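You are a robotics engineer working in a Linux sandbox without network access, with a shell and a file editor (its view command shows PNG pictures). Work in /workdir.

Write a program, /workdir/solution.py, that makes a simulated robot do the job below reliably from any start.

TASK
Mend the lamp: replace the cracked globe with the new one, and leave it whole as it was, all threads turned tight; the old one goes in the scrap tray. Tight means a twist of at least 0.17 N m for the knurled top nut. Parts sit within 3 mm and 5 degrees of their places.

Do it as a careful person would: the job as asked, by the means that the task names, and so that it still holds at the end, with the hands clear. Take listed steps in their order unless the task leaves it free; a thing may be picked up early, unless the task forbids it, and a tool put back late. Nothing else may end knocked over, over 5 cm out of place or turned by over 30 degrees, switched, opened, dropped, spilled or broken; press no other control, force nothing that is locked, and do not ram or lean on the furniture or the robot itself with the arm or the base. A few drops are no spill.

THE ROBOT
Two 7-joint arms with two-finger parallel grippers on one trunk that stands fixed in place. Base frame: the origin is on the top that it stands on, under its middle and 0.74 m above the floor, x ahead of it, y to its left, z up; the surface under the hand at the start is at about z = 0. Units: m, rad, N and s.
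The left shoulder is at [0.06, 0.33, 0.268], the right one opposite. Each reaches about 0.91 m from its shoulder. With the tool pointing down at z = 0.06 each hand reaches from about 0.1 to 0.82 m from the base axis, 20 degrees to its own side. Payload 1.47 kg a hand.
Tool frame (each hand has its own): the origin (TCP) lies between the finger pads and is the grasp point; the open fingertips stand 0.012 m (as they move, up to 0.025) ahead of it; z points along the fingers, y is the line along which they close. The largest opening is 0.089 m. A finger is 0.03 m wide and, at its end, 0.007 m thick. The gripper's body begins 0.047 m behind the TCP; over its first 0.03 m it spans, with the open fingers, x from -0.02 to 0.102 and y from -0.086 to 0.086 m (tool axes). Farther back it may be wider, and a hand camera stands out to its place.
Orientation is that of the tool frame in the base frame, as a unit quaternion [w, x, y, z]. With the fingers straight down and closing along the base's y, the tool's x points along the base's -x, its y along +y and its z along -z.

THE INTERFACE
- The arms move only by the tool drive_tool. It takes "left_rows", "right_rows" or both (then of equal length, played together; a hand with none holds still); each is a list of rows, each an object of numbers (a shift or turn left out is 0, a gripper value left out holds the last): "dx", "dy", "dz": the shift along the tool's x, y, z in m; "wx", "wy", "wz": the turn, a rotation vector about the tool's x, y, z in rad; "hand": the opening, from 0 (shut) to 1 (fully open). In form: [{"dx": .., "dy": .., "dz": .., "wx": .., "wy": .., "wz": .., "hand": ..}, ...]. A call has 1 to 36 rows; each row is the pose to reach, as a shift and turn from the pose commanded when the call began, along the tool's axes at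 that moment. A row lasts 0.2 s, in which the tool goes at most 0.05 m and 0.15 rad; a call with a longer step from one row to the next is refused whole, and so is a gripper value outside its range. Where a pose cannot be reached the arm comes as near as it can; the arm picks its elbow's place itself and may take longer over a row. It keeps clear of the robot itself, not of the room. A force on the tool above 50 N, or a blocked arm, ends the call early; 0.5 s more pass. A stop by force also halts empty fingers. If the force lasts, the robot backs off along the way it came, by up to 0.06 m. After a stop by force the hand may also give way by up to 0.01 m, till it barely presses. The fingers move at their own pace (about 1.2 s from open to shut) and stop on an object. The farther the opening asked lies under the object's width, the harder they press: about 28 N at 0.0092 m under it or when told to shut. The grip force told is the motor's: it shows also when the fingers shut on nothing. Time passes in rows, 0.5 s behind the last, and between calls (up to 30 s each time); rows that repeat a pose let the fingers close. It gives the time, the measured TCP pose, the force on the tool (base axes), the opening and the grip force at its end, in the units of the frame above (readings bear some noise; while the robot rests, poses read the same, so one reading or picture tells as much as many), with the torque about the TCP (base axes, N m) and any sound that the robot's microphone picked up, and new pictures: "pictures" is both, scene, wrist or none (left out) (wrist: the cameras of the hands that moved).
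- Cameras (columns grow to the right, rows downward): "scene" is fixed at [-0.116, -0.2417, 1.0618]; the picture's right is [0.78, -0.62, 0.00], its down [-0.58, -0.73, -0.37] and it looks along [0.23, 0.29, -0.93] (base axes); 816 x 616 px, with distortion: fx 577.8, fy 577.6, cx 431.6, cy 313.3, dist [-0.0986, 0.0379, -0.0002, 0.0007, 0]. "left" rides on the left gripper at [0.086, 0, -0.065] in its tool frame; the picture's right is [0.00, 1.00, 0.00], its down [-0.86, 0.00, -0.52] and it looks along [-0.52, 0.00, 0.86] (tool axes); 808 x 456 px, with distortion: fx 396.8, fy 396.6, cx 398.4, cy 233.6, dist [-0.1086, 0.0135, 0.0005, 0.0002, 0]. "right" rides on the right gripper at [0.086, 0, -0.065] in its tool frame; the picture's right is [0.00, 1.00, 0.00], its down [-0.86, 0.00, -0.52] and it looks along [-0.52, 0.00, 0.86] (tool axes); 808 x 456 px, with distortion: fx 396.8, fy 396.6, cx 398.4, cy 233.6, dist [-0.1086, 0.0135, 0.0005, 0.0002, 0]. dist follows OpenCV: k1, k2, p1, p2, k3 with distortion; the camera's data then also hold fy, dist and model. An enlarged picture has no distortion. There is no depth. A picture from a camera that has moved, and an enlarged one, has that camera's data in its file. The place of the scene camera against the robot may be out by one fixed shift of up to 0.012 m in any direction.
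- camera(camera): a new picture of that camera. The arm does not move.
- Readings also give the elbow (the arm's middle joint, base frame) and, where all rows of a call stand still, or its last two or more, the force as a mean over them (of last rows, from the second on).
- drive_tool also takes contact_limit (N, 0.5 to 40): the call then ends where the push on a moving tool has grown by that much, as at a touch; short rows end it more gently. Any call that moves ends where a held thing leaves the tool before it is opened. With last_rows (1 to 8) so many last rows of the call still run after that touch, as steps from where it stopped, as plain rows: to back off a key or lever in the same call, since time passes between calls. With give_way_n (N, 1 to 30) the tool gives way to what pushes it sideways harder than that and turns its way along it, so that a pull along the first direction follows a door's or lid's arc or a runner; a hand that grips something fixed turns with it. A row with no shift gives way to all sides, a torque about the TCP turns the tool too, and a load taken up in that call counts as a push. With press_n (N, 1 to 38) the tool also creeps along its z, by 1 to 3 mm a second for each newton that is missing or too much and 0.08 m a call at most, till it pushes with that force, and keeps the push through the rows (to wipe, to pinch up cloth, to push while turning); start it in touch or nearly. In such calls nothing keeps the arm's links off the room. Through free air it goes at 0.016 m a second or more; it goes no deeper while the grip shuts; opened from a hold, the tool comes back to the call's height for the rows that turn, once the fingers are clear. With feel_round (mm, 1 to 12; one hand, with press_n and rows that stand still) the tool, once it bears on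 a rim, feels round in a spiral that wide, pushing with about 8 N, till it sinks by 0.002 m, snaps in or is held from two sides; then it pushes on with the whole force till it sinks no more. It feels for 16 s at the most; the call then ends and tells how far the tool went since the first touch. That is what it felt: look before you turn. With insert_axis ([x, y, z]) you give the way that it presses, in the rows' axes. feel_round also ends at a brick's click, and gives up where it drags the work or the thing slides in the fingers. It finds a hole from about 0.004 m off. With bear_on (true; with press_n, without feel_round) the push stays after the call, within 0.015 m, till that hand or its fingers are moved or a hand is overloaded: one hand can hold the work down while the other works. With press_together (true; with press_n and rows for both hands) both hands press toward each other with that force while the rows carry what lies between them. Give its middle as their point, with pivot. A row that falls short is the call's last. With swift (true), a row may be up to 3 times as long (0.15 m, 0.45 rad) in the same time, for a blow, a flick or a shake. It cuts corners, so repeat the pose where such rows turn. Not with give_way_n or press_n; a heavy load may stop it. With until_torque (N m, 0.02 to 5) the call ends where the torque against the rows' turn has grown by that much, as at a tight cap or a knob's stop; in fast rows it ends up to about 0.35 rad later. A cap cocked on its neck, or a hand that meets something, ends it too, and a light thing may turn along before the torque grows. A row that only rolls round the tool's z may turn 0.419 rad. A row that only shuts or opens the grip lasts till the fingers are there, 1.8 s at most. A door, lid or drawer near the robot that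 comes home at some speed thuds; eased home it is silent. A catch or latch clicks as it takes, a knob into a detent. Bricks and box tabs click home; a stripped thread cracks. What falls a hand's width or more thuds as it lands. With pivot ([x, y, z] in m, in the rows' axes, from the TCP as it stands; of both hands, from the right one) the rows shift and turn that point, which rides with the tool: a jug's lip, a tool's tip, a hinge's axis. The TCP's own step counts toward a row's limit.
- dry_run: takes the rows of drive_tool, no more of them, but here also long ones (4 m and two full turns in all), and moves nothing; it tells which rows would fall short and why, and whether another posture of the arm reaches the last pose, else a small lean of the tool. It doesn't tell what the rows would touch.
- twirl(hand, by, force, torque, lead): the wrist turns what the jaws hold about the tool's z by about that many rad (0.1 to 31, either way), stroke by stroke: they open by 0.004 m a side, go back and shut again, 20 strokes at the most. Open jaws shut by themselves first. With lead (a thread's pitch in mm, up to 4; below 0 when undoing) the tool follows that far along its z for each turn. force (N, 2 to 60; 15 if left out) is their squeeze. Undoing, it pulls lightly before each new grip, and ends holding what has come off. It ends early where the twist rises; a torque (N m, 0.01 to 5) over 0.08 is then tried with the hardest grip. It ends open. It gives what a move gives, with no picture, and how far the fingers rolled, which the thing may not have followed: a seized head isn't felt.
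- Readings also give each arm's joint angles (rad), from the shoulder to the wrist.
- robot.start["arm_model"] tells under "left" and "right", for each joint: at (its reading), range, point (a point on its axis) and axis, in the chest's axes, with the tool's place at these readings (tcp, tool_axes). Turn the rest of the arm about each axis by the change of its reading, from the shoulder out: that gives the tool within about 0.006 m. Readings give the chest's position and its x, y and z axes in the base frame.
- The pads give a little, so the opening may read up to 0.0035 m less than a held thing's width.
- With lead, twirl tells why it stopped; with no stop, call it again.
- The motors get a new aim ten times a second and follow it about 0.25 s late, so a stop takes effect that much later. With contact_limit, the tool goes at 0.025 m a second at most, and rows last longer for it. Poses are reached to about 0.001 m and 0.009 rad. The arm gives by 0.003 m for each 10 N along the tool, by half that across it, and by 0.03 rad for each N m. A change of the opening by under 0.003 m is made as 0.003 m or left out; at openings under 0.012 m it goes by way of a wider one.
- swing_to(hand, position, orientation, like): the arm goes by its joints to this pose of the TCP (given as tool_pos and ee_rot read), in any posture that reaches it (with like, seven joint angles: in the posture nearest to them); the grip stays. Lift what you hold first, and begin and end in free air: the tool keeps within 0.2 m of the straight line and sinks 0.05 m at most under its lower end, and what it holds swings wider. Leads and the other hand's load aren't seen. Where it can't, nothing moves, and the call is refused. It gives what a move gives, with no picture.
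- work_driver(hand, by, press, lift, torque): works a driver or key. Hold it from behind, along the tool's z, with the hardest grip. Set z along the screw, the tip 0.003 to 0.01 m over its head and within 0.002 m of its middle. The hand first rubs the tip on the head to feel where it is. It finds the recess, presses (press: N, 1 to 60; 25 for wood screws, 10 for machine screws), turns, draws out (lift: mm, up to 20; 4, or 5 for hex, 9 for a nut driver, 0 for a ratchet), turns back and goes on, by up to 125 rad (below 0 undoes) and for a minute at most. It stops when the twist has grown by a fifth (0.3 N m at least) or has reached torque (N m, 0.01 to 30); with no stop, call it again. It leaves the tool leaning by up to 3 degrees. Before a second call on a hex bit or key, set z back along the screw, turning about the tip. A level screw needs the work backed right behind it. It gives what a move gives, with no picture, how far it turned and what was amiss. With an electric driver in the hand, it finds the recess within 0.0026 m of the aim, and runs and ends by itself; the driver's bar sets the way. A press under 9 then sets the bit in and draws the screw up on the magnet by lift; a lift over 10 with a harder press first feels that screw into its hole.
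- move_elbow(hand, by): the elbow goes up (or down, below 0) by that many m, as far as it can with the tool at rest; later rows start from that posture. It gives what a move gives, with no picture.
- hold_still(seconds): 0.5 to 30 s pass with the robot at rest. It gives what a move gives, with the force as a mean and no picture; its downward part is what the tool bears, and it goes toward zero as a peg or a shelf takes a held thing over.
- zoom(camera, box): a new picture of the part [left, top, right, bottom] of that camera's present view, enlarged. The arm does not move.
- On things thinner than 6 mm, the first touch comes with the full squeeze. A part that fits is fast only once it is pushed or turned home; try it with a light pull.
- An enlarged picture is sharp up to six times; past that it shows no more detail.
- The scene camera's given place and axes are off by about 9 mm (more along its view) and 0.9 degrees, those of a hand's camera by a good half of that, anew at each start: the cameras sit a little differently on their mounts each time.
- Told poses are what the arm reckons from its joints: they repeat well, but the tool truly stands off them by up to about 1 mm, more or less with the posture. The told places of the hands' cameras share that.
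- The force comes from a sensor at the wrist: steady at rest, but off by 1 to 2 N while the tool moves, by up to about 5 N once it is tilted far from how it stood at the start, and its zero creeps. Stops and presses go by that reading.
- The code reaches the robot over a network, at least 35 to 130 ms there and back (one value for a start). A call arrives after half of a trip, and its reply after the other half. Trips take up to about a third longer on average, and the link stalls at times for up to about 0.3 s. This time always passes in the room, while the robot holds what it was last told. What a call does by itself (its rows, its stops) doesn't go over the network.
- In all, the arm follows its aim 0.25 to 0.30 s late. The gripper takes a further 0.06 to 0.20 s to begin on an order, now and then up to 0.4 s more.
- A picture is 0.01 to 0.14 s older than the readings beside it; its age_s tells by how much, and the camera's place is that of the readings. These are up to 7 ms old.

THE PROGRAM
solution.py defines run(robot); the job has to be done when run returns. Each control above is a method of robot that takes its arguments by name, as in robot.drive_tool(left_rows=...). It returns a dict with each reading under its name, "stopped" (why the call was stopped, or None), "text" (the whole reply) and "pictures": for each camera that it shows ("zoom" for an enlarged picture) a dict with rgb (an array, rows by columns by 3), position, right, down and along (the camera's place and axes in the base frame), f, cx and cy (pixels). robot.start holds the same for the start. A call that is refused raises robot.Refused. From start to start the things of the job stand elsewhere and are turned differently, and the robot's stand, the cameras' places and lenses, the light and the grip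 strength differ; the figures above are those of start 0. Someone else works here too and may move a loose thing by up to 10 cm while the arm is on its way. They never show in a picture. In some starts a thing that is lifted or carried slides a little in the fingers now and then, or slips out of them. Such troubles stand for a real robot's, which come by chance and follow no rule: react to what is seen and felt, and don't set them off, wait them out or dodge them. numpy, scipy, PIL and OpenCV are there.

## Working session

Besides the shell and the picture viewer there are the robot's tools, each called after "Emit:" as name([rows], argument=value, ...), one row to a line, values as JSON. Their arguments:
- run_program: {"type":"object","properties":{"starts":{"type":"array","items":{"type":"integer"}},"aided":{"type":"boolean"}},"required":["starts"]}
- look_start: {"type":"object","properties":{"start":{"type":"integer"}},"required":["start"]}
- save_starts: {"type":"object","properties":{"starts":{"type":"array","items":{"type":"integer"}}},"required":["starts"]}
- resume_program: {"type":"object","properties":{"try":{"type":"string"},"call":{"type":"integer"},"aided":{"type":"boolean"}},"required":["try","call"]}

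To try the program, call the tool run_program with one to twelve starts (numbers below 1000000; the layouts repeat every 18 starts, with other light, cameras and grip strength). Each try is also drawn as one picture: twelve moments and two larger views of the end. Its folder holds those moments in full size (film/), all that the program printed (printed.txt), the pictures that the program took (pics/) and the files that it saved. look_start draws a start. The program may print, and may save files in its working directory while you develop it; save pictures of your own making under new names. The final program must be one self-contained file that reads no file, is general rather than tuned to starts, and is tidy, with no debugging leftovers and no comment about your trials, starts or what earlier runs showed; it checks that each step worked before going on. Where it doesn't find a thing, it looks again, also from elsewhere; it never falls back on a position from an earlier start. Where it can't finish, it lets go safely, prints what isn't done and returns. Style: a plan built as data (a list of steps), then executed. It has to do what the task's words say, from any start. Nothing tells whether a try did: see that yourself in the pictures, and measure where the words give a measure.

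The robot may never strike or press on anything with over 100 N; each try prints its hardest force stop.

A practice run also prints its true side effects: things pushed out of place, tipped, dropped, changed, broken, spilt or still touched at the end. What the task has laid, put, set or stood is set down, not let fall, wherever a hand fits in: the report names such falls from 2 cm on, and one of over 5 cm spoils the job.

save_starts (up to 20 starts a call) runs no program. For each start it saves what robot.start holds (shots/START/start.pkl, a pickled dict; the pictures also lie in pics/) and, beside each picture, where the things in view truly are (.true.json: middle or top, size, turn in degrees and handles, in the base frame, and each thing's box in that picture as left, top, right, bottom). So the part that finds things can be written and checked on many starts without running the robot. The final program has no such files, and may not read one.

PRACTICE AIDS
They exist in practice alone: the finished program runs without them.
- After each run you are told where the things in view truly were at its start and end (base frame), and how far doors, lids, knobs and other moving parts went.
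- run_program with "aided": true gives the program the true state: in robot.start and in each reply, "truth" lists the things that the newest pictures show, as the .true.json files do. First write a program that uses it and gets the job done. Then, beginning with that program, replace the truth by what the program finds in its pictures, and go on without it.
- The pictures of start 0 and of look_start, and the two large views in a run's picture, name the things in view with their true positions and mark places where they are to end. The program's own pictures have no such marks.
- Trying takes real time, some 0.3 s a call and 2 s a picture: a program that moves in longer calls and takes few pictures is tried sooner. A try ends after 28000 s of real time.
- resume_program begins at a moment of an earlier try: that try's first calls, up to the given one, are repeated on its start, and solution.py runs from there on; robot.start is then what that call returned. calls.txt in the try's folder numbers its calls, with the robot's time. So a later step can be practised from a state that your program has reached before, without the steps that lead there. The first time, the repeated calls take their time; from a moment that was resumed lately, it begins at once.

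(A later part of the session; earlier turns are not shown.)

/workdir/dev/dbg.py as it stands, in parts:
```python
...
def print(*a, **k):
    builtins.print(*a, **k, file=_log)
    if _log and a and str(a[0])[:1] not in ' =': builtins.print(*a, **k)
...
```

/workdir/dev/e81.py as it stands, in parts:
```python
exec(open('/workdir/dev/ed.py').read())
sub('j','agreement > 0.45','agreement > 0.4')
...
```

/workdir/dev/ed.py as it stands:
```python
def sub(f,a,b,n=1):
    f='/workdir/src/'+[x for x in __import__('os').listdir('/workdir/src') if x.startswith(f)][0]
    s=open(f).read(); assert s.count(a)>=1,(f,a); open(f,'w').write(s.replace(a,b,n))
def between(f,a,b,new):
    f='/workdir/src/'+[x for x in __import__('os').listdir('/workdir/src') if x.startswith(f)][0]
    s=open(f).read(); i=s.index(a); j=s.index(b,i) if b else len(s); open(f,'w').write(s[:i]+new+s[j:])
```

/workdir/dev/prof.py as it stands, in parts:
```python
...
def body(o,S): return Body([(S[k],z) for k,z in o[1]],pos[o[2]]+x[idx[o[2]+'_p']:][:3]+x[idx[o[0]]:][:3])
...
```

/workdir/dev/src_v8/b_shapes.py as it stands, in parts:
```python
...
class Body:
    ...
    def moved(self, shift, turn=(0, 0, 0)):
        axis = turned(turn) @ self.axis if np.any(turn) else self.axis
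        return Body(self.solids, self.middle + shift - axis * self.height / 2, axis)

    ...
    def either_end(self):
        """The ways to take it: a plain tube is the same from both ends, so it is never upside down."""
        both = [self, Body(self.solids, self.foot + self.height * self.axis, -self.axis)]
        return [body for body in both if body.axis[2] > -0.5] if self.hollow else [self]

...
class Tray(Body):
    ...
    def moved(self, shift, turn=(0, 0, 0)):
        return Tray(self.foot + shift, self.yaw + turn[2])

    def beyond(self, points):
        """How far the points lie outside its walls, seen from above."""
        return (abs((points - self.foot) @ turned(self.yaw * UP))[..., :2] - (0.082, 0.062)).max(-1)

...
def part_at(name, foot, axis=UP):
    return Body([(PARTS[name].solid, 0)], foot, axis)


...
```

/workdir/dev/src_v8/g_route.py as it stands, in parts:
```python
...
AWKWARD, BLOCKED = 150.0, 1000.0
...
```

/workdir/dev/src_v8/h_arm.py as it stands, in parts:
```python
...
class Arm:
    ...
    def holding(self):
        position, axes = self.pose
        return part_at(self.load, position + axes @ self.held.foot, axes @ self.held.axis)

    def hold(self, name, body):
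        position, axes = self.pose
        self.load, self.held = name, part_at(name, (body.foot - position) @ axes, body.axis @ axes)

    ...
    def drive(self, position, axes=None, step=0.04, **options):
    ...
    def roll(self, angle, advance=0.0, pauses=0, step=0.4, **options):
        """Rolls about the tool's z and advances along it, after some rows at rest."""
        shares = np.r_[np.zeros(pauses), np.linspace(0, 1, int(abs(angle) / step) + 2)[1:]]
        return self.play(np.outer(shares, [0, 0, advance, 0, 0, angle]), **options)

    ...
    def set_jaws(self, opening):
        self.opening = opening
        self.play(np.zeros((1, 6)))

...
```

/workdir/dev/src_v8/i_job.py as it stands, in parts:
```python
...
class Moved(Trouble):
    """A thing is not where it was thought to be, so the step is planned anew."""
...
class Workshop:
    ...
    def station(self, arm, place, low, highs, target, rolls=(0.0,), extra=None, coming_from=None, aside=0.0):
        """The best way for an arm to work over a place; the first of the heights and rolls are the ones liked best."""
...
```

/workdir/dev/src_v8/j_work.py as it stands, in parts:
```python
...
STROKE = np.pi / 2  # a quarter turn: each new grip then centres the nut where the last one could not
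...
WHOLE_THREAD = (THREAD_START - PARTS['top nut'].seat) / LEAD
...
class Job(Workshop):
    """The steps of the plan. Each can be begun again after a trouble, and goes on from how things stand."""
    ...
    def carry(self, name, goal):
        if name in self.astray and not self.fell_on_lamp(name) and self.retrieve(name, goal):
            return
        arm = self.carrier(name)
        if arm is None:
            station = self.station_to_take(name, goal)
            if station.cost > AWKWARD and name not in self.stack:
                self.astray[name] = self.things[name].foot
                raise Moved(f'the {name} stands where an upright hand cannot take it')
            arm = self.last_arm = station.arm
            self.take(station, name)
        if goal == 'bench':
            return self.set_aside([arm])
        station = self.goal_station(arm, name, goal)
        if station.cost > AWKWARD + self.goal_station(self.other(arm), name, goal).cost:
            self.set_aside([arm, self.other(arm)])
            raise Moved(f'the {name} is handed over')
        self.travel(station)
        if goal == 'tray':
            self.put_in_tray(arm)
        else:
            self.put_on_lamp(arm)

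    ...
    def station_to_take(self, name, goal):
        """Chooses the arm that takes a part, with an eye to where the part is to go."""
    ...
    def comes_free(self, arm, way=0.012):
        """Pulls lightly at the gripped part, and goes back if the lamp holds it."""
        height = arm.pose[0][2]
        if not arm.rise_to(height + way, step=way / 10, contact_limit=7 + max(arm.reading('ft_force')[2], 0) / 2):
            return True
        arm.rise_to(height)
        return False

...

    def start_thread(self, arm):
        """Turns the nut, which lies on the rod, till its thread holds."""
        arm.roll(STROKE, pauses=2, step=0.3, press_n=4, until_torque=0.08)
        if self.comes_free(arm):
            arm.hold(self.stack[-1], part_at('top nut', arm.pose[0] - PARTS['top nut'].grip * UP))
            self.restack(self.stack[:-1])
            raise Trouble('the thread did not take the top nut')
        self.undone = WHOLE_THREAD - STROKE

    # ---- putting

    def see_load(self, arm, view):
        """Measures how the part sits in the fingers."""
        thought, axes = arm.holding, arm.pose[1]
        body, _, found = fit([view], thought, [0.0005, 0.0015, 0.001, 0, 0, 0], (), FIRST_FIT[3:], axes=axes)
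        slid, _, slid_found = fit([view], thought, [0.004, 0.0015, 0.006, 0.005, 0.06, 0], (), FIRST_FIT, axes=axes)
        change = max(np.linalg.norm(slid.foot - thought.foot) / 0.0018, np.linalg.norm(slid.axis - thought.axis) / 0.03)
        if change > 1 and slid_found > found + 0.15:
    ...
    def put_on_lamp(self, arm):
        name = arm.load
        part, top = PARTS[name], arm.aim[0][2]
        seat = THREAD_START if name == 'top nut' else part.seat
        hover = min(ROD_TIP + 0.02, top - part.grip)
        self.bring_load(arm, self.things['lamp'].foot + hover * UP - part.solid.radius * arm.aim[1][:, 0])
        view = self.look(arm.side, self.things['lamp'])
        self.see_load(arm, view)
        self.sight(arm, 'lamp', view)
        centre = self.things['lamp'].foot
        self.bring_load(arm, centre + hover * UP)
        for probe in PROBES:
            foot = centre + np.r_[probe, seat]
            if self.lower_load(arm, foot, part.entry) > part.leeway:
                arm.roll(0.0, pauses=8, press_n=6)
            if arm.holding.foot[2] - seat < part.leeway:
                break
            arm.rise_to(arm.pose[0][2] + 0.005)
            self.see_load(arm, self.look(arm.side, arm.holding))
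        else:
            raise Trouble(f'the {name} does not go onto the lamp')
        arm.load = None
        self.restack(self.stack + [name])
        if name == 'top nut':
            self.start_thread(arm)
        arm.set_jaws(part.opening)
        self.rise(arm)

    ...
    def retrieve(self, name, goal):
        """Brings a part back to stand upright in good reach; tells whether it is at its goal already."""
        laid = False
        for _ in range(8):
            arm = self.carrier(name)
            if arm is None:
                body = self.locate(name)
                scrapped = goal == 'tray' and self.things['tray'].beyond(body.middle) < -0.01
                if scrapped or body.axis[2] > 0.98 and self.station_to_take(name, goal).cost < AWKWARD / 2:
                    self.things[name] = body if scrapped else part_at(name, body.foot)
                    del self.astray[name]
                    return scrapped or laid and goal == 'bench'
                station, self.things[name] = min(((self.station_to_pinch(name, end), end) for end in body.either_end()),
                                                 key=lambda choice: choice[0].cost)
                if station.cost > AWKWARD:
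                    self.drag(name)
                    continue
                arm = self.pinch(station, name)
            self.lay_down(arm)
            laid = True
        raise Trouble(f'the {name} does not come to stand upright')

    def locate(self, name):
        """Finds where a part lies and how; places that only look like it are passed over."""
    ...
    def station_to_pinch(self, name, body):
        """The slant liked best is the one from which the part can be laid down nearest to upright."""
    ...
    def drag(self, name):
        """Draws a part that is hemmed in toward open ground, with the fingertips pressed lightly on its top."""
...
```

```bash
cd /workdir; python3 - <<'E'
exec(open('dev/ed.py').read())
between('j','    def start_thread(self, arm):','    # ---- putting','''    def thread_takes(self, arm):
        """Turns the nut, which bears on the rod, and feels whether the thread then holds it."""
        axes = arm.aim[1]
        arm.roll(STROKE, pauses=2, step=0.3, press_n=4, until_torque=0.08)
        if self.comes_free(arm):
            arm.drive(arm.aim[0], axes)
            return False
        self.undone = WHOLE_THREAD - STROKE
        return True

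''')
sub('j','''            if arm.holding.foot[2] - seat < part.leeway:
                break
''','''            if self.thread_takes(arm) if name == 'top nut' else arm.holding.foot[2] - seat < part.leeway:
                break
''')
sub('j','''        if name == 'top nut':
            self.start_thread(arm)
        arm.set_jaws(part.opening)''','''        arm.set_jaws(part.opening)''')
sub('j','''            self.astray[name] = self.things[name].foot
            raise Moved(f'the {name} does not show in the tray')
''','''            self.astray[name] = self.things[name].foot
            if not self.is_in_tray(self.locate(name)):
                raise Moved(f'the {name} is not in the tray')
            del self.astray[name]

    def is_in_tray(self, body):
        return self.things['tray'].beyond(body.middle) < -0.01
''')
between('j','''                scrapped = goal == 'tray' and''','''                    self.drag(name)''','''                if body.axis[2] > 0.98 and self.station_to_take(name, goal).cost < AWKWARD / 2:
                    self.things[name] = part_at(name, body.foot)
                    del self.astray[name]
                    return laid and goal == 'bench'
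                station, self.things[name] = min(((self.station_to_pinch(name, end), end) for end in body.either_end()),
                                                 key=lambda choice: choice[0].cost)
                if station.cost > AWKWARD and goal == 'tray' and self.is_in_tray(body):
                    del self.astray[name]
                    return True
                if station.cost > AWKWARD:
''')
E
./build.sh; cat dev/inject_drops.py; cat src/g_route.py src/f_room.py
```

```text
2058 solution.py
# dev only: lets parts go at random moments, to exercise the recovery
_I = {'rng': None, 'step': None, 'mode': None}
DROP_P = 0.5
def _mode(arm):
    if _I['rng'] is None: _I['rng'] = np.random.default_rng(int(abs(arm.readings['chest position'][0]) * 1e7 + arm.posture.sum() * 1e4) % 2**31)
    if _I['step'] != _S.get('step'):
        _I['step'] = _S.get('step'); r = _I['rng'].random()
        _I['mode'] = None if r > DROP_P else 'lift' if r < DROP_P * 0.85 else 'swing'
    return _I['mode']
def _drop(arm, position, axes, n):
    _I['mode'] = None; print(f'INJECT drop of {arm.load} near', _v(position, p=0))
    start, start_axes = arm.aim; turn = Rotation.from_matrix(start_axes.T @ axes).as_rotvec()
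    n = max(n, int(np.linalg.norm(turn) / 0.13) + 1)
    moves = np.outer(np.arange(1, n + 1) / n, np.r_[(position - start) @ start_axes, turn])
    rows = [dict(zip(ROW_KEYS, map(float, m)), hand=0.0 if i < n - 2 else min(1, (arm.width + 0.006) / FULL_OPENING)) for i, m in enumerate(moves)]
    arm.opening = 0.01; arm.aim = position, axes
    with suppress(Trouble): arm.call('drive_tool', **{f'{arm.side}_rows': rows})
    arm.aim = arm.pose; arm.set_jaws(0.0); print('INJECT failed')
_rise0, _swing0 = Job.rise, Arm.swing
def _irise(self, arm):
    if arm.load and arm.load not in self.astray and sys._getframe(1).f_code.co_name == 'take' and _mode(arm) == 'lift':
        p, R = arm.aim; z = p[2] + (0.34 - p[2]) * _I['rng'].uniform(0.4, 1)
        _drop(arm, np.r_[p[:2], z], R, int((z - p[2]) / 0.04) + 1)
    return _rise0(self, arm)
def _iswing(arm, goal):
    if arm.load and _I['mode'] == 'swing' and _I['step'] == _S.get('step'):
        line = np.linspace(arm.posture, goal, 40); P, R = arm.chain.pose(line); k = _I['rng'].integers(0, 28)
        j = k + int(np.sum(np.cumsum(np.linalg.norm(np.diff(P[k:], axis=0), axis=1)) < 0.12))
        if k > 2: _swing0(arm, line[k])
        _drop(arm, P[j], R[j], 4)
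    return _swing0(arm, goal)
Job.rise, Arm.swing = _irise, _iswing

# ---------------------------------------------------------------- planning (costs are in seconds)

AWKWARD, BLOCKED = 150.0, 1000.0
TRAVEL_HEIGHT, SLANT_HEIGHT, RUN_IN = 0.34, 0.29, 0.07
OWN_ROOM, ELBOW_ROOM = 0.21, 0.05  # taken to be free round an arm's base; kept free between the arms
GUARD = 0.04, 0.015  # between these gaps the robot begins to refuse moves toward the other arm


def strain(gap, margin=0.05):
    return 20 * np.maximum(1 - gap / margin, 0) ** 2


def duration(a, b):
    move = abs(a - b)
    return move.max(-1) + 0.4 * move[..., :6].sum(-1)


def ball_gap(centres, radii, others, other_radii):
    """The least gap between two sets of balls, for each posture."""
    square = np.sum(centres ** 2, -1)[..., None] + np.sum(others ** 2, -1)[..., None, :] \
        - 2 * centres @ np.swapaxes(others, -1, -2)
    return (np.sqrt(np.maximum(square, 0)) - radii[:, None] - other_radii).min((-1, -2))


class Planner:
    """Finds postures and routes for one arm with what it holds (extra: balls in the tool frame).
    Of the other arm, the fixed balls bar the way, and the yielding ones make way at a cost.
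    Each posture that has failed (shunned) makes it warier of the other arm, which the robot guards by a wide margin."""

    def __init__(self, chain, extra, room, things, fixed, yielding, shunned):
        self.chain, self.extra, self.room, self.things = chain, extra, room, things
        self.fixed, self.yielding, self.shunned = fixed, yielding, np.reshape(shunned, (-1, 7))
        self.least_gap, self.wariness = 0.004, 12 + 35 * min(len(shunned), 5)

    def solid_gaps(self, centres, radii, link, target=None):
        """How near the arm is to the other arm (first), the mast, the bench, itself and the things.
        With a target, the hand may touch that thing, and its fingers the bench."""
        moving, wary = link >= 2, (link >= 2) & ((link < 8) | (target is None))
        gaps = [ball_gap(centres[:, moving], radii[moving], x[:, :3], x[:, 3]) for x in (self.fixed, MAST)]
        gaps.append((centres[:, wary, 2] - radii[wary]).min(1))
        for outer, inner in ((link >= 7, link <= 3), ((link == 5) | (link == 6), link <= 2)):
            gaps.append(ball_gap(centres[:, outer], radii[outer], centres[:, inner], radii[inner]))
        for name, thing in self.things.items():
            which = moving & (link < 7) if name == target else moving
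            gaps.append((thing.gaps(centres[:, which]) - radii[which]).min(1))
        return np.array(gaps)

    def crowding(self, q, target=None):
        """What it costs to be in these postures."""
        centres, radii, link = self.chain.bulk(q, self.extra)
        gaps, centres, radii = self.solid_gaps(centres, radii, link, target), centres[:, link >= 2], radii[link >= 2]
        clutter, ground = self.room_gaps(centres, radii)
        yielding = ball_gap(centres, radii, self.yielding[:, :3], self.yielding[:, 3])
        return BLOCKED * (gaps.min(0) < self.least_gap) + strain(gaps.min(0)) + self.wariness * ramp(gaps[0], *GUARD) \
            + strain(clutter) + np.interp(ground, (-0.3, -0.02, 0.03), (60, 22, 0)) \
            + 12 * ramp(yielding, ELBOW_ROOM + 0.02, ELBOW_ROOM)

    def room_gaps(self, centres, radii):
        clutter, ground = self.room.gaps(centres)
        return [(x - radii).min(1) for x in (clutter, np.maximum(ground, OWN_ROOM - apart(centres, self.chain.base)))]

    def ventures(self, postures):
        """Whether the arm or the gripper's body would go into clutter or leave the trusted ground, for each way."""
        centres, radii, link = self.chain.bulk(postures.reshape(-1, 7), self.extra)
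        wary = (link >= 2) & (link < 8)
        return (np.minimum(*self.room_gaps(centres[:, wary], radii[wary])) < -0.01).reshape(len(postures), -1).any(1)

    def awkwardness(self, q):
        """The cost of working near joint limits, near full stretch, or as in a posture that has failed."""
        spare = np.minimum(q - self.chain.limits[0], self.chain.limits[1] - q).min(1)
        agility = np.linalg.svd(self.chain.motion(q)[2], compute_uv=False)[:, -1]
        return strain(spare, 0.45) + strain(agility, 0.11) + BLOCKED * (agility < 0.025) + self.ill_fame(q)

    def ill_fame(self, q):
        return 20 * np.sum(abs(q[:, None] - self.shunned).max(2) < 0.35, 1)

    def glide(self, q, position, turn=0 * UP, target=None):
        """Follows a straight move of the tool, with a turn, from these postures: its cost and the postures on the way."""
        start, axes = self.chain.pose(q)
        count = int(np.ceil(max(np.linalg.norm(position - start, axis=1).max() / 0.06, abs(turn).max() / 0.5, 1)))
        steps, lost = [q], np.zeros(len(q), bool)
        for share in np.arange(1, count + 1) / count:
            q, reached = self.chain.solve(q, start + share * (position - start), axes @ turned(share * turn))
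            steps.append(q)
            lost |= ~reached
        cost = np.max([self.crowding(step, target) + self.awkwardness(step) for step in steps], 0)
        return cost + BLOCKED * lost, np.stack(steps, 1)

    def stations(self, place, low, high, target=None, roll=0.0, aside=0.0):
        """Ways to work up and down over a place, with a roll at the low end and a step aside at the top.
        Returns their costs and their postures (station, step, joint), which run from the top down."""
        chain, bottom = self.chain, np.r_[place[:2], low]
        seeds = np.random.default_rng(0).uniform(*(0.7 * chain.limits + 0.3 * chain.limits.mean(0)), (160, 7))
        seeds[:, 0] = chain.sense * np.arctan2(*(bottom - chain.base)[1::-1])
        seeds[:60, 1:6] = [-0.3, 0, 2, 0, 1.3] + 0.5 * seeds[:60, 1:6] * [0, 1, 0, 0, 0]
        q, reached = chain.solve(seeds, bottom, DOWNWARD, rounds=30, any_roll=True)
        reached &= (abs(q[:, 4]) < 1.4) & (q[:, 5] > 0)
        if not reached.any():
            return np.array([10 * BLOCKED]), chain.at[None, None]
        q = q[reached] * ([1] * 6 + [0])
        q = q[np.sort(np.unique(np.round(q / 0.3), axis=0, return_index=True)[1])]
        middles = np.arange(-6, 7) * 0.4 * (1 - abs(roll) / 5.5)
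        q = (q[:, None] + np.outer(middles, np.eye(7)[6])).reshape(-1, 7)
        cost = self.crowding(q, target) + self.awkwardness(q) + 2 * abs(q[:, [2, 4]]).sum(1)
        q = q[np.argsort(cost)[:130]]
        if roll:
            q = self.glide(q, bottom, -roll / 2 * UP, target)[1][:, -1]
        cost, column = self.glide(q, np.r_[place[:2], high], target=target)
        rolling, sweep = self.glide(q, bottom, roll * UP, target)
        top, axes = chain.pose(column[:, -1])
        stepping, step = self.glide(column[:, -1], top - aside * axes[..., 0], target=target)
        cost = np.max([cost, rolling, stepping], 0) + 0.5 * abs(q[:, [2, 4]]).sum(1)
        return cost, np.concatenate([column[:, ::-1], sweep, step[:, -1:]], 1)

    def slanted_stations(self, positions, headings, slants, target, swivel):
        """Ways to these poses: the hand comes to the top with its heading, leans there by its slant,
        goes straight down, and runs in along its fingers."""
        befores = positions - RUN_IN * facing(headings, slants)[..., 2]
        chain, tops, axes = self.chain, befores * [1, 1, 0] + SLANT_HEIGHT * UP, facing(headings, 0 * slants)
        q = chain.upright(tops, swivel)
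        q[:, 6] = wrapped(q[:, 6] + np.sign(chain.axes[6] @ chain.tool[:, 2]) * roll_between(chain.pose(q)[1], axes))
        q, reached = chain.solve(q, tops, axes)
        cost, postures = self.glide(q, tops, np.outer(slants, SIDEWAYS), target)
        for places in (befores, positions):
            leg, steps = self.glide(postures[:, -1], places, target=target)
            cost, postures = np.maximum(cost, leg), np.concatenate([postures, steps], 1)
        return cost + BLOCKED * (~reached | self.ventures(postures)) + abs(swivel), postures

    def hindrance(self, start, goals):
        """How much worse the direct way to each goal is than its ends; bounded, as there may be a way round."""
        ways = np.array([self.crowding(step) for step in np.linspace(start, goals, 9)])
        return np.minimum(ways.max(0) - ways[[0, -1]].max(0), 20)

    def leg_costs(self, starts, goals):
        counts = np.ceil(duration(starts, goals) / 0.16).astype(int) + 1
        q = np.vstack([np.linspace(a, b, n + 2)[1:-1] for a, b, n in zip(starts, goals, counts)])
        cost = np.concatenate([self.crowding(chunk) for chunk in np.array_split(q, len(q) // 150 + 1)])
        lean = 1 + self.chain.pose(q)[1][:, 2, 2]
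        cost += self.ill_fame(q) + 60 * lean + BLOCKED * (lean > 0.2)
        return np.array([leg.max() + 0.1 * leg.sum() for leg in np.split(cost, np.cumsum(counts)[:-1])]) \
            + duration(starts, goals) + 1

    def route(self, start, goal):
        """The cheapest way found from one posture to another, as its cost and the postures to go by.
        An arm that begins a little too near to something may get out by ways that are no nearer."""
        self.least_gap = np.clip(self.solid_gaps(*self.chain.bulk(start[None], self.extra)).min() - 0.002, -0.008, 0.004)
        best = self.leg_costs(start[None], goal[None])[0], [start, goal]
        fair = duration(start, goal) + 4 + 2 * self.crowding(np.array([start, goal])).max()
        for spread in (0.3, 0.7):
            if best[0] < fair + 20 * (spread > 0.5):
                break
            chance = np.random.default_rng(len(self.shunned))
            vias = start + np.outer(np.linspace(0, 1, 120), goal - start) + spread * chance.normal(size=(120, 7))
            places = self.chain.pose(vias)[0]
            places[:, 2] = np.clip(places[:, 2], 0.4, 0.55)
            vias[::2] = self.chain.solve(vias[::2], places[::2], DOWNWARD, any_roll=True)[0]
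            vias = np.clip(vias, self.chain.limits[0] + 0.3, self.chain.limits[1] - 0.3)
            detour = self.crowding(vias) + 0.5 * self.awkwardness(vias) + duration(start, vias) + duration(vias, goal)
            nodes = np.vstack([start, vias[np.argsort(detour)[:int(12 + 20 * spread)]], goal])
            costs, pairs = np.zeros((len(nodes), len(nodes))), np.triu_indices(len(nodes), 1)
            costs[pairs] = self.leg_costs(nodes[pairs[0]], nodes[pairs[1]])
            total, before = dijkstra(costs, directed=False, indices=len(nodes) - 1, return_predecessors=True)
            order = [0]
            while before[order[-1]] >= 0:
                order.append(before[order[-1]])
            if total[0] < best[0]:
                best = total[0], list(nodes[order])
        return best

# ---------------------------------------------------------------- the room

CELL = 0.015
GRID = np.stack(np.meshgrid(*(np.arange(low, high, CELL) for low, high in ((-0.7, 1.1), (-1.2, 1.2), (0, 0.31))),
                            indexing='ij'), -1)


def field_at(field, points):
    index = np.moveaxis(points[..., :field.ndim] - GRID[0, 0, 0, :field.ndim], -1, 0) / CELL
    return ndimage.map_coordinates(field, index, order=1, mode='nearest')


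def hull_of(points):
    """The cells of the ground that lie in the convex hull of the points."""
    index = np.round((points[:, 1::-1] - GRID[0, 0, 0, 1::-1]) / CELL).astype(np.int32)
    return cv2.fillConvexPoly(np.zeros(GRID.shape[:2], np.uint8), cv2.convexHull(index), 1) > 0


def signed_distance(cells):
    return (ndimage.distance_transform_edt(~cells) - ndimage.distance_transform_edt(cells)) * CELL


class Room:
    """What the pictures tell of the space over the bench: a ray that ends on wood has met nothing on its way.
    Walls are of wood too, so the ground is trusted only near the things, the places and the robot's points."""

    def __init__(self, views, things, places, robot):
        free, barred = np.zeros((2,) + GRID.shape[:3], bool)
        for view in views:
            wood, clear = (view.colours[WOOD] > 0.5).astype(np.uint8), view.clear * view.roomy
            wood = cv2.morphologyEx(wood, cv2.MORPH_CLOSE, np.ones((7, 7), np.uint8)) * clear
            unknown = np.ones_like(wood)
            for thing in things:
                for _, points in thing.patches():
                    view.fill(unknown, points, 0)
            pixels, depth = view.pixels(GRID), view.depth(GRID)
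            doubt = np.where(depth > 0.05, view.doubt * view.f / np.maximum(depth, 0.05), np.inf)
            inward = [view.sample(cv2.distanceTransform(mask, cv2.DIST_L2, 3), pixels)
                      for mask in (wood, clear - wood, unknown)]
            free |= inward[0] > 0.4 * doubt
            barred |= (inward[1] > 2) & (inward[2] > 1.5 * doubt)
        trusted = np.vstack([places] + [thing.foot for thing in things])
        beyond = [ndimage.distance_transform_edt(~hull_of(x)) * CELL for x in (trusted, np.vstack([trusted, robot]))]
        self.trust = np.maximum(0.16 - beyond[0], 0.08 - beyond[1])
        self.bare = ndimage.distance_transform_edt(free[..., 0]) * CELL - CELL / 2
        bench = hull_of(np.vstack([GRID[self.bare > 0.04][:, 0], trusted]))
        clutter = barred & ~free
        clutter &= ndimage.binary_opening(clutter[..., 0] & bench, np.ones((3, 3)))[..., None]
        clutter[0, 0, 0] = True
        self.clutter = signed_distance(clutter)

    def trust_up_to(self, body):
        """A part that is known to lie on the bench shows that no wall stands between it and the trusted ground."""
        inside = hull_of(np.vstack([GRID[self.trust > 0][:, 0, :2], body.middle[:2] + (body.radius + 0.01) * CIRCLE]))
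        self.trust = np.maximum(self.trust, signed_distance(~inside))

    def may_lie(self, place):
        """Whether a part could have come to lie there: not in clutter, nor far beyond the trusted ground."""
        clutter, ground = self.gaps(place[None])
        return clutter[0] > -0.01 and ground[0] > -0.2

    def gaps(self, points):
        """How far these points are from the clutter, and from the end of the trusted ground."""
        clutter = field_at(self.clutter, points) + np.maximum(points[..., 2] - GRID[0, 0, -1, 2], 0)
        return clutter, field_at(self.trust, points)
```

```bash
cd /workdir; cat > dev/resume.txt <<'E'
/workdir/runs/053_start51/state_9_call471.pkl
for a in job.arms: a.aim=a.pose; a.opening=a.width
_sl = Job.see_load
def _biased(self, arm, view, _sl=_sl):
    _sl(self, arm, view)
    if arm.load == 'top nut' and not getattr(self, 'biased', 0): self.biased = 1; arm.hold(arm.load, arm.holding.moved(np.array([0.0028, 0.001, 0.003])))
Job.see_load = _biased
E
```

```text
(no output)
```

Emit:
resume_program(try="053_start51", call=471, aided=true)

```text
start 51: the program ran to its end; ended at 1209 s after 188 calls; force stops 0; side effects: none; picture: runs/055_start51/film.png
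truly, at the start (base frame, m): new globe middle [0.263, 0.012, 0.04], turned 42.0 degrees; lamp shade middle [0.438, -0.198, 0.179], turned 135.0 degrees; vent cowl middle [0.438, -0.198, 0.207], turned 135.0 degrees; knurled top nut middle [0.438, -0.198, 0.224], turned 135.0 degrees; cracked globe middle [0.438, -0.198, 0.134], turned 135.0 degrees; scrap tray top [0.609, -0.369, 0.004], turned 149.0 degrees; lamp leaflet middle [0.397, -0.641, 0.133], turned 146.0 degrees; lamp tank middle [0.438, -0.198, 0.112], turned 135.0 degrees
truly, at the end (base frame, m): new globe middle [0.436, -0.202, 0.134], turned 60.0 degrees; lamp shade middle [0.436, -0.201, 0.178], turned -86.0 degrees; vent cowl middle [0.436, -0.202, 0.207], turned -161.0 degrees; knurled top nut middle [0.436, -0.202, 0.223], turned -69.0 degrees; cracked globe middle [0.613, -0.369, 0.044], turned -151.0 degrees; scrap tray top [0.609, -0.369, 0.004], turned 149.0 degrees; lamp tank middle [0.436, -0.202, 0.112], turned -102.0 degrees; scrap tray middle [0.609, -0.369, 0.02], turned 149.0 degrees
start the top nut on its thread: the top nut is not in the fingers
The lamp is mended.
real 519 cpu 36 sim 1209.0 pics 98 MB 214
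```

```bash
cd /workdir; sed -n 1,75p runs/055_start51/log.txt | sed 's/ q\[[^]]*\]//; s/STOP stopped in \(row [0-9]*\).*\(torque grew\|force on the tool\|left the tool\)[^<]*/STOP \1 \2 /; s/<\(new\|shade\|cowl\)[^>]*>//g' | cut -c1-240
```

```text
==== step 9 start the top nut on its thread at call 471
 take right cost 1.5 top nut
 travel right cost 1.5
  #472 t927 r swing  p[394.5 -16.0 340.0] e[-0.5 -0.8 0.0] r[-3 -4 -2] w73.6/0 F[0.3 1.2 1.5] T0.00 like[0.38 -0.07 0.36 1.79 0.03 1.41 1.04]
  #473 camera {'camera': 'right'}
    fit nut v[84] foot[393.9 -15.8 0.2] d[-1.1 -0.6 0.0] tilt[-0 -0] found 0.85
  #474 t929 r rows8 wz-0.00  p[393.2 -17.0 58.7] e[-0.7 -1.2 -0.3] r[-4 1 -2] w44.8/0 F[0.2 1.2 1.9] T0.01
  #475 camera {'camera': 'right'}
    fit nut v[85] foot[394.4 -16.1 0.2] d[0.5 -0.3 0.0] tilt[0 -0] found 0.92
  #476 t931 r rows7 wz-0.00 {'contact': 5} p[394.8 -16.8 28.2] e[0.4 -0.7 0.2] r[-4 -1 -2] w44.8/0 F[0.5 1.2 1.7] T0.01
  #477 t933 r rows1 wz0.00  p[394.8 -16.7 28.2] e[0.4 -0.6 0.2] r[-2 -2 -2] w24.8/28 F[0.4 1.5 1.8] T0.01
  #478 t934 r rows8 wz-0.00  p[394.1 -17.3 202.3] e[-0.3 -1.2 -137.7] r[-0 -2 -2] w0.0/21 F[0.3 0.9 1.0] T0.01 STOP row 5 left the tool <nut [398 -6 10] y8 t0>
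start the top nut on its thread: the top nut is not in the fingers
 recover
  #479 t936 r rows1 wz0.00  p[394.3 -17.1 202.2] e[0.2 0.2 -0.1] r[2 -0 0] w45.2/0 F[0.2 1.2 1.6] T0.00
  #480 t938 r rows4 wz0.00  p[394.5 -16.0 340.0] e[0.4 1.3 0.0] r[2 -0 0] w45.2/0 F[0.2 1.0 1.6] T0.00
 retrieve top nut lamp
 locate top nut
 travel right cost 0.9
  #481 t940 r swing  p[457.8 -127.1 290.1] e[0.2 0.2 0.1] r[1 2 -2] w45.2/0 F[0.0 1.3 1.9] T0.01
  #482 zoom {'camera': 'right', 'box': [269, 138, 539, 318]}
 travel right cost 3.4
  #483 t946 r swing  p[262.9 -70.6 400.3] e[0.2 0.3 0.3] r[4 -0 4] w45.2/0 F[0.3 1.1 1.8] T0.00
  #484 t947 r swing  p[284.4 46.8 290.0] e[0.3 0.6 0.0] r[-9 5 4] w45.2/0 F[0.0 1.2 1.5] T0.01
  #485 zoom {'camera': 'right', 'box': [269, 138, 539, 318]}
 travel right cost 54.4
  #486 t949 r swing  p[284.0 -81.6 289.5] e[-0.1 -0.8 -0.5] r[4 1 2] w45.2/0 F[0.1 1.2 1.6] T0.01
  #487 zoom {'camera': 'right', 'box': [269, 138, 539, 318]}
    search nut v[86, 87, 88] 0.15: 0.84[399 -7] 0.75[389 -7] 0.73[396 -13]
    poses nut v[86, 87, 88] 0.83@[397 -6 10]t2h-161 0.41@[395 -8 14]t36h-154 0.40@[397 -7 15]t38h29 0.39@[395 -7 15]t42h121 0.39@[397 -7 11]t126h-32 0.38@[396 -8 9]t175h29
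 take right cost 1.6 top nut
 travel right cost 1.6
  #488 t966 r swing  p[398.5 -5.9 339.5] e[0.8 0.5 -0.5] r[-2 -2 1] w44.8/0 F[0.4 1.3 1.4] T0.00
  #489 camera {'camera': 'right'}
    fit nut v[89] foot[398.5 -6.9 0.4] d[0.8 -0.5 0.0] tilt[-0 0] found 0.89
  #490 t968 r rows8 wz-0.00  p[398.6 -6.5 59.2] e[0.1 0.4 -0.0] r[-4 2 1] w45.2/0 F[0.4 1.3 1.8] T0.00
  #491 camera {'camera': 'right'}
    fit nut v[90] foot[397.2 -7.1 0.4] d[-1.2 -0.2 0.0] tilt[-0 -0] found 0.72
  #492 t970 r rows7 wz-0.00 {'contact': 5} p[397.6 -6.6 28.2] e[0.4 0.5 -0.0] r[-2 0 1] w45.2/0 F[0.3 1.2 1.4] T0.01
  #493 t972 r rows1 wz0.00  p[397.3 -6.8 27.9] e[0.1 0.3 -0.3] r[-2 0 1] w24.0/28 F[0.4 1.2 1.7] T0.01
  #494 t974 r rows8 wz-0.00  p[396.8 -7.7 339.5] e[-0.4 -0.6 -0.5] r[-4 2 1] w24.0/28 F[0.4 1.2 0.6] T0.00 <nut [397 -8 321] y9 t0>
 travel right cost 0.9
  #495 t980 r swing  p[437.7 -199.6 339.8] e[0.4 1.3 -0.2] r[4 -3 2] w24.0/28 F[0.5 1.1 1.0] T0.01 <nut [438 -200 321] y-5 t0>
 put_on_lamp right
  #496 t981 r rows2 wz-0.00  p[449.2 -204.5 272.8] e[0.5 0.6 0.5] r[4 -3 -0] w24.0/28 F[0.5 0.8 1.1] T0.01 <nut [449 -204 254] y-5 t0>
  #497 camera {'camera': 'right'}
    fit nut v[91] foot[449.2 -204.8 245.1] d[-0.1 -0.4 -0.1] tilt[-3 -4] found 0.62
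    fit nut v[91] foot[450.4 -205.3 243.8] d[-1.4 -0.5 1.2] tilt[-9 -1] found 0.85
    fit lamp v[91] foot[437.2 -201.8 0.0] d[-0.1 -0.9 0.0] tilt[0 -0] found 0.73
  #498 t982 r rows1 wz-0.00  p[433.8 -202.1 270.8] e[0.5 -0.2 0.3] r[4 -3 2] w24.0/28 F[0.7 1.2 1.0] T0.00 <nut [434 -202 252] y-5 t0>
  #499 t984 r rows4 wz-0.00 {'contact': 5} p[433.3 -202.0 255.4] e[0.0 -0.1 -0.1] r[4 -1 2] w24.0/28 F[0.5 1.1 1.1] T0.00 <nut [434 -202 237] y-5 t0>
  #500 t985 r rows10 wz-0.00 {'contact': 3.5} p[433.8 -201.7 252.4] e[0.5 0.2 16.3] r[4 -3 2] w24.0/28 F[0.2 1.0 2.0] T0.01 STOP row 4 force on the tool <nut [434 -202 234] y-5 t0>
  #501 t988 r rows9 wz0.00 {'press_n': 6} p[433.6 -201.7 252.4] e[0.3 0.2 -0.0] r[3 -5 0] w24.0/28 F[-0.5 0.5 5.5] T0.01
  #502 t990 r rows8 wz1.57 {'press_n': 4, 'until_t': 0.08} p[433.4 -201.7 252.3] e[0.1 0.2 3.2] r[1 -4 -3] w23.2/29 F[0.4 1.5 4.0] T-0.01
  #503 t993 r rows13 wz0.00 {'contact': np.float64(9.0)} p[433.0 -201.9 266.3] e[-0.3 -0.0 2.0] r[-0 -3 3] w23.2/28 F[0.4 1.1 1.0] T0.00 <nut [433 -202 248] y-87 t1>
  #504 t996 r rows13 wz-1.57  p[433.4 -201.9 265.4] e[0.1 -0.0 1.1] r[0 -0 0] w23.2/28 F[0.5 1.2 1.1] T0.01
  #505 t997 r rows1 wz-0.00  p[433.6 -201.9 271.6] e[0.3 -0.0 1.2] r[2 -0 -2] w23.2/28 F[0.3 1.1 1.0] T0.00 <nut [434 -202 253] y3 t1>
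  #506 camera {'camera': 'right'}
    fit nut v[92] foot[437.6 -201.4 245.3] d[0.1 0.4 0.3] tilt[-6 0] found 0.18
    fit nut v[92] foot[436.1 -202.5 242.2] d[1.3 -1.2 3.4] tilt[-17 4] found 0.79
  #507 t998 r rows3 wz0.00 {'contact': 5} p[434.9 -201.6 260.6] e[0.1 -0.4 1.7] r[0 -0 -2] w23.2/28 F[0.5 1.2 1.1] T0.02 <nut [435 -201 242] y3 t1>
  #508 t1001 r rows10 wz0.00 {'contact': 3.5} p[435.8 -200.9 248.0] e[1.0 0.3 8.5] r[-0 -2 -2] w23.2/28 F[2.6 2.4 1.8] T0.02 STOP row 9 force on the tool <nut [436 -201 230] y3 t0>
  #509 t1003 r rows8 wz1.57 {'press_n': 4, 'until_t': 0.08} p[435.5 -201.3 247.9] e[0.7 -0.1 -0.1] r[-1 -6 1] w23.2/28 F[3.2 0.8 4.4] T0.02  <tank [436 -202 113] y-96 t0>
  #510 t1005 r rows13 wz0.00 {'contact': np.float64(9.2)} p[434.9 -201.6 247.6] e[0.1 -0.4 -12.3] r[0 -0 3] w23.2/28 F[1.0 1.2 -6.0] T-0.01 STOP row 9 force on the tool   <nut [434 -202 229] y-87 t0>
  #511 t1006 r rows1 wz0.00  p[434.8 -201.6 247.6] e[-0.0 -0.4 -0.3] r[-1 2 0] w23.2/28 F[0.6 1.2 -6.8] T-0.01 <tank [434 -202 112] y-96 t0>
  #512 t1008 r rows1 wz0.00  p[435.2 -201.6 247.5] e[0.4 -0.4 -0.4] r[0 -0 2] w44.4/0 F[0.5 1.2 1.8] T0.00
  #513 t1009 r rows3 wz0.00  p[434.5 -201.5 343.0] e[-0.3 -0.3 3.0] r[0 -0 0] w44.4/0 F[0.6 1.0 2.1] T0.00
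==== step 10 run the top nut down at call 513
 travel right cost 0.5
  #514 t1013 r swing  p[437.5 -201.8 340.1] e[0.3 -0.0 0.1] r[-0 -0 0] w44.4/0 F[0.3 1.4 1.6] T0.01
  #515 camera {'camera': 'right'}
    fit lamp v[93] foot[435.4 -202.6 0.0] d[-1.7 -0.8 -0.0] tilt[0 0] found 0.76
  #516 t1015 r rows2 wz0.00  p[435.8 -202.9 280.5] e[0.4 -0.3 0.7] r[-0 -0 0] w44.4/0 F[0.6 1.2 2.3] T0.00
  #517 camera {'camera': 'right'}
    fit lamp v[94] foot[435.4 -202.7 0.0] d[-0.0 -0.1 -0.0] tilt[0 0] found 0.58
```

```bash
cd /workdir; cat src/d_search.py src/e_chain.py; python3 - <<'E'
import ast,re,collections
s=open('final.py').read(); t=ast.parse(s)
defs=[]
for n in ast.walk(t):
    if isinstance(n,(ast.FunctionDef,ast.ClassDef)): defs.append(n.name)
    if isinstance(n,ast.Assign):
        for x in ast.walk(n):
            if isinstance(x,ast.Name) and isinstance(x.ctx,ast.Store): defs.append(x.id)
            if isinstance(x,ast.Attribute) and isinstance(x.ctx,ast.Store): defs.append(x.attr)
for d in sorted(set(defs)):
    if len(re.findall(r'\b'+d+r'\b',s))<2: print('unused',d)
for f in ast.walk(t):
    if isinstance(f,ast.FunctionDef):
        st={x.id for x in ast.walk(f) if isinstance(x,ast.Name) and isinstance(x.ctx,ast.Store)}|{a.arg for a in f.args.args}
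        ld={x.id for x in ast.walk(f) if isinstance(x,ast.Name) and isinstance(x.ctx,ast.Load)}
        if st-ld-{'_','self'}: print(f.name,st-ld-{'_','self'})
for i,l in enumerate(s.split('\n')):
    if len(l)>120: print(i+1,len(l),l.strip()[:60])
E
```

```text
def likeness(view, body, shifts):
    """How well the body, shifted by each of these, matches the view's colours, and how much of it would show.
    It has to stand out from the bench or the tray, so that the pictures on the leaflet do not match."""
    depth, middle, pixels = view.depth(body.middle), view.pixels(body.middle), view.pixels(body.middle + shifts)
    if depth < body.height / 2 + 0.03:
        return np.zeros((2, len(shifts)))
    span = view.f * body.radius / depth
    left, top, right, bottom = np.clip(np.r_[pixels.min(0) - span, pixels.max(0) + span], 0, 2000).astype(int)
    if view.colours[body.colour][top:bottom, left:right].sum() < 0.25 * span ** 2:
        return np.zeros(len(shifts)), view.sample(view.clear, pixels[None])[0]
    places, patches = pixels - middle, list(body.patches())
    pixels = np.clip(view.pixels(np.vstack([points for _, points in patches])), -500, 1400)
    low, high = pixels.min(0), pixels.max(0) + 1
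    zoom = min(1.0, 36 / min(high - low))
    corner, pad = low - 7 / zoom, np.ceil(abs(places).max(0) * zoom).astype(int) + 1
    size = np.ceil((high - low) * zoom).astype(int) + 15
    drawing = np.full(size[::-1], -1, np.int16)
    for colour, points in patches:
        view.fill(drawing, points, colour, corner, zoom)
    if body.hollow:
        ends = np.zeros((2,) + drawing.shape, np.uint8)
        for end, ring in zip(ends, body.mouths()):
            view.fill(end, ring, 1, corner, zoom)
        drawing[ends.all(0)] = -1
    window = np.array([[zoom, 0, pad[0] - corner[0] * zoom], [0, zoom, pad[1] - corner[1] * zoom]])

    def cut(image):
        return cv2.warpAffine(image, window, tuple(size + 2 * pad))

    def total(image, mask):
        return view.sample(cv2.matchTemplate(image, mask.astype(np.float32), cv2.TM_CCORR), (places * zoom + pad)[None])[0]

    def band(mask):
        return cv2.dilate(mask, cv2.getStructuringElement(cv2.MORPH_ELLIPSE, (11, 11))) - mask

    def share(image, mask):
        return total(image * clear, mask) / (total(clear, mask) + 1)

    clear, score, weight = cut(view.clear).astype(np.float32), 0, 1e-6
    for colour in set(np.unique(drawing)) - {-1}:
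        within, has = (drawing == colour).astype(np.uint8), cut(view.colours[colour])
        root = np.sqrt(np.maximum(total(clear, within), 0))
        score, weight = score + root * (share(has, within) - share(has, band(within))), weight + root
    whole = (drawing >= 0).astype(np.uint8)
    on_ground = ramp(share(cut(np.maximum(view.colours[WOOD], view.colours[BLUE])), band(whole)), 0.1, 0.4)
    return on_ground * score / weight, np.maximum(total(clear, whole), 0) / whole.sum()


def search(views, bodies, reach):
    """Slides each body over the bench, as far as reach; returns the best matches as (score, body), best first."""
    step = 0.003 if reach < 0.2 else 0.006
    count = int(np.ceil(reach / 0.06 - 0.5)) * 2 + 1
    cells = int(0.06 / step)
    run = (np.arange(cells) - (cells - 1) / 2) * step
    shifts = np.array([(x, y, 0) for x in run for y in run])
    found = []
    for body in bodies:
        total, weight = np.zeros((2, count * cells, count * cells))
        for view in views:
            score, shown = np.zeros((2,) + total.shape)
            for i, j in itertools.product(range(count), repeat=2):
                tile = np.s_[i * cells:(i + 1) * cells, j * cells:(j + 1) * cells]
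                there = body.moved(np.array([i - count // 2, j - count // 2, 0]) * 0.06)
                score[tile], shown[tile] = (x.reshape(cells, cells) for x in likeness(view, there, shifts))
            score *= shown
            if len(views) > 1:
                score, shown = (0.1 * x + 0.9 * ndimage.maximum_filter(x, 1 + 2 * int(view.doubt / step))
                                for x in (score, shown))
            total, weight = total + score, weight + shown
        score = total / (0.6 * weight + 0.4 * np.maximum(weight, 1.2))
        peaks = np.argwhere((score == ndimage.maximum_filter(score, int(0.05 / step))) & (score > 0.1))
        found += [(score[i, j], body.moved(np.r_[(np.array([i, j]) - (len(score) - 1) / 2) * step, 0]))
                  for i, j in peaks]
    return sorted(found, key=lambda match: -match[0])


# ---------------------------------------------------------------- the arm's build

def balls(a, b, radius):
    """Balls (x, y, z, radius) that fill a capsule."""
    count = int(np.ceil(np.linalg.norm(np.subtract(b, a)) / max(0.9 * radius, 0.012))) + 1
    return np.c_[np.linspace(a, b, count), np.full(count, radius)]


# Capsules of the right arm with all joints at zero, from its base: (link, end, end, radius). The left is its mirror.
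LINKS = [(0, (0, 0, .03), (0, 0, .16), .057), (1, (0, 0, .21), (0, 0, .268), .052),
         (2, (0, .078, .268), (0, .078, .38), .05), (2, (0, .03, .385), (0, 0, .45), .05),
         (3, (.015, 0, .5), (.052, 0, .56), .048), (4, (.052, -.058, .56), (-.025, -.058, .645), .045),
         (4, (-.025, 0, .65), (-.025, 0, .77), .043), (5, (-.025, -.03, .8), (-.025, -.06, .84), .035),
         (5, (-.025, -.055, .87), (-.025, -.055, .905), .038), (6, (-.025, 0, .903), (-.06, 0, .903), .044),
         (6, (-.101, 0, .89), (-.101, 0, .99), .043)]
# The gripper's body, knuckles, side box and camera, in the tool frame.
GRIPPER = np.vstack([balls((0, -.022, -.115), (0, .022, -.115), .036), balls((0, -.028, -.08), (0, .028, -.08), .03),
                     balls((0, -.066, -.06), (0, .066, -.06), .021), balls((-.04, 0, -.12), (-.04, 0, -.095), .023),
                     balls((.055, 0, -.087), (.088, 0, -.072), .019)])
MAST = np.vstack([balls((0, 0, .02), (0, 0, .06), .047), balls((.04, 0, .1), (-.08, 0, .1), .032),
                  balls((0, 0, .13), (-.115, 0, .55), .024), balls((-.12, 0, .58), (-.16, 0, .78), .035),
                  balls((-.138, -.02, .85), (-.138, .02, .85), .048)])


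def finger_balls(width):
    tip = fingertip(width)
    return np.array([(x, side * (width / 2 + out), tip - back, radius) for side in (-1, 1) for x in (-0.008, 0.008)
                     for out, back, radius in ((0.004, 0.008, 0.008), (0.007, 0.024, 0.01), (0.012, 0.043, 0.014))])


def body_balls(body):
    """Balls that about fill a small body."""
    radius = min(0.45 * body.radius, body.height / 2)
    heights = np.linspace(radius, body.height - radius, 3)
    ring = body.rings([body.radius - 0.8 * radius] * 3, heights)[:, ::3].reshape(-1, 3)
    centres = np.vstack([ring, body.foot + np.outer(heights, body.axis)])
    return np.c_[centres, np.full(len(centres), radius)]


class Chain:
    """One arm's kinematics, for many postures at a time."""

    def __init__(self, start, side):
        model = start['arm_model'][side]
        chest, origin = np.array(start['chest axes'], float).T, np.array(start['chest position'], float)
        self.at, self.limits = np.array(model['at'], float), np.array(model['range'], float).T
        self.points, self.axes = np.array(model['point']) @ chest.T + origin, unit(np.array(model['axis']) @ chest.T)
        self.tcp, self.tool = chest @ model['tcp'] + origin, chest @ np.array(model['tool_axes']).T
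        self.base, self.sense = self.points[0] * [1, 1, 0], np.sign(self.axes[0, 2])
        self.skews = np.cross(np.eye(3), self.axes[:, None])
        turns, shifts = self.frames(np.zeros((1, 7)))
        parts = [(link, balls(a, b, radius)) for link, a, b, radius in LINKS]
        self.link = np.concatenate([[link] * len(part) for link, part in parts])
        self.balls = np.vstack([part for _, part in parts])
        placed = self.balls[:, :3] * [1, self.sense, 1] + self.base - shifts[0, self.link]
        self.balls[:, :3] = np.einsum('bji,bj->bi', turns[0, self.link], placed)

    def frames(self, q):
        """Turn and shift of each link from where it stood in the model."""
        angle = (q - self.at)[..., None, None]
        own = np.eye(3) + np.sin(angle) * self.skews + (1 - np.cos(angle)) * (self.skews @ self.skews)
        turns, shifts = [np.tile(np.eye(3), (len(q), 1, 1))], [np.zeros((len(q), 3))]
        for i, point in enumerate(self.points):
            turns.append(turns[-1] @ own[:, i])
            shifts.append(shifts[-1] + (turns[-2] - turns[-1]) @ point)
        return np.stack(turns, 1), np.stack(shifts, 1)

    def pose(self, q):
        turns, shifts = self.frames(q)
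        return turns[:, 7] @ self.tcp + shifts[:, 7], turns[:, 7] @ self.tool

    def bulk(self, q, extra):
        """Centres, radii and links of the balls of the arm, the gripper (link 7) and the extra ones (tool frame, link 8)."""
        turns, shifts = self.frames(q)
        hand = np.vstack([GRIPPER, extra])
        points = np.vstack([self.balls[:, :3], self.tcp + hand[:, :3] @ self.tool.T])
        link = np.r_[self.link, [7] * len(GRIPPER), [8] * len(extra)]
        centres = np.einsum('nbij,bj->nbi', turns[:, np.minimum(link, 7)], points) + shifts[:, np.minimum(link, 7)]
        return centres, np.r_[self.balls[:, 3], hand[:, 3]], link

    def motion(self, q):
        """The tool's place and axes, and how each joint shifts and turns it (turns weighed by 0.3 m)."""
        turns, shifts = self.frames(q)
        tcp, tool = turns[:, 7] @ self.tcp + shifts[:, 7], turns[:, 7] @ self.tool
        spins = np.einsum('njab,jb->nja', turns[:, :7], self.axes)
        levers = tcp[:, None] - np.einsum('njab,jb->nja', turns[:, :7], self.points) - shifts[:, :7]
        return tcp, tool, np.concatenate([np.cross(spins, levers), 0.3 * spins], 2)

    def solve(self, q, position, axes, rounds=5, any_roll=False):
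        """Moves the postures to a tool pose by the least joint motion; returns them and which have got there."""
        for _ in range(rounds + 1):
            tcp, tool, rates = self.motion(q)
            if any_roll:
                twist = np.cross(tool[..., 2], axes[..., 2])
            else:
                twist = Rotation.from_matrix(axes @ tool.transpose(0, 2, 1)).as_rotvec()
            miss = np.c_[position - tcp, 0.3 * twist]
            step = (rates @ np.linalg.solve(rates.transpose(0, 2, 1) @ rates + 1e-4 * np.eye(6), miss[..., None]))[..., 0]
            q = np.clip(q + step / np.maximum(1, abs(step).max(1, keepdims=True) / 0.5), *self.limits)
        return q, (np.linalg.norm(miss, axis=1) < 5e-4) & (np.sum(tool[..., 2] * axes[..., 2], -1) > 0.9)

    def upright(self, places, swivel=0.0):
        """Plain postures that point the tool down at these places, with the elbow up and swivelled that far."""
        q = np.tile([0, -0.3, swivel, 2, 0, 1.3, 0], (len(places), 1))
        q[:, 0] = self.sense * np.arctan2(*(places - self.base).T[1::-1]) - swivel
        return self.solve(q, places, DOWNWARD, rounds=12, any_roll=True)[0]
209 128 NUT = Solid(BRASS, [(0, 8), (3, 8), (3, 0), (11.7, 0), (12.1
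432 123 return view.sample(cv2.matchTemplate(image, mask.astype(np.f
550 125 """Centres, radii and links of the balls of the arm, the gri
575 122 step = (rates @ np.linalg.solve(rates.transpose(0, 2, 1) @ r
728 122 """Follows a straight move of the tool, with a turn, from th
796 121 self.least_gap = np.clip(self.solid_gaps(*self.chain.bulk(st
1045 129 return [thing for other, thing in self.things.items() if oth
1223 122 bearing, reach, height = np.array(list(itertools.product(np.
1280 121 """For a part held with this axis (tool frame): the slant th
1288 123 """Fits a body that rests on a floor in some pose; returns h
1411 127 way * STROKE * np.array([2, 1]) if name == 'top nut' else [0
1439 122 costs = strain(spare, 0.05) + 20 * abs(distance - 0.19) + st
1599 130 rolled = self.stroke(arm, -STROKE, -0.0005, until_torque=0.1
1661 125 self.spots[name] = self.free_spot(name, arms, lambda arm, sp
1774 133 penalties = np.array([100 * self.things['lamp'].hides(around
1776 139 station = cheapest(self.slanted_station(arm, positions, HEAD
1826 128 tips = points[points[:, 2] > points[:, 2].max() - 0.002].mea
1827 131 return cheapest(self.slanted_station(arm, tips - fingertip(T
1837 136 costs = self.planner(arm, extra=finger_balls(TIPS_TOGETHER))
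1859 138 onward = self.planner(arm).slanted_stations(positions, HEADI
```

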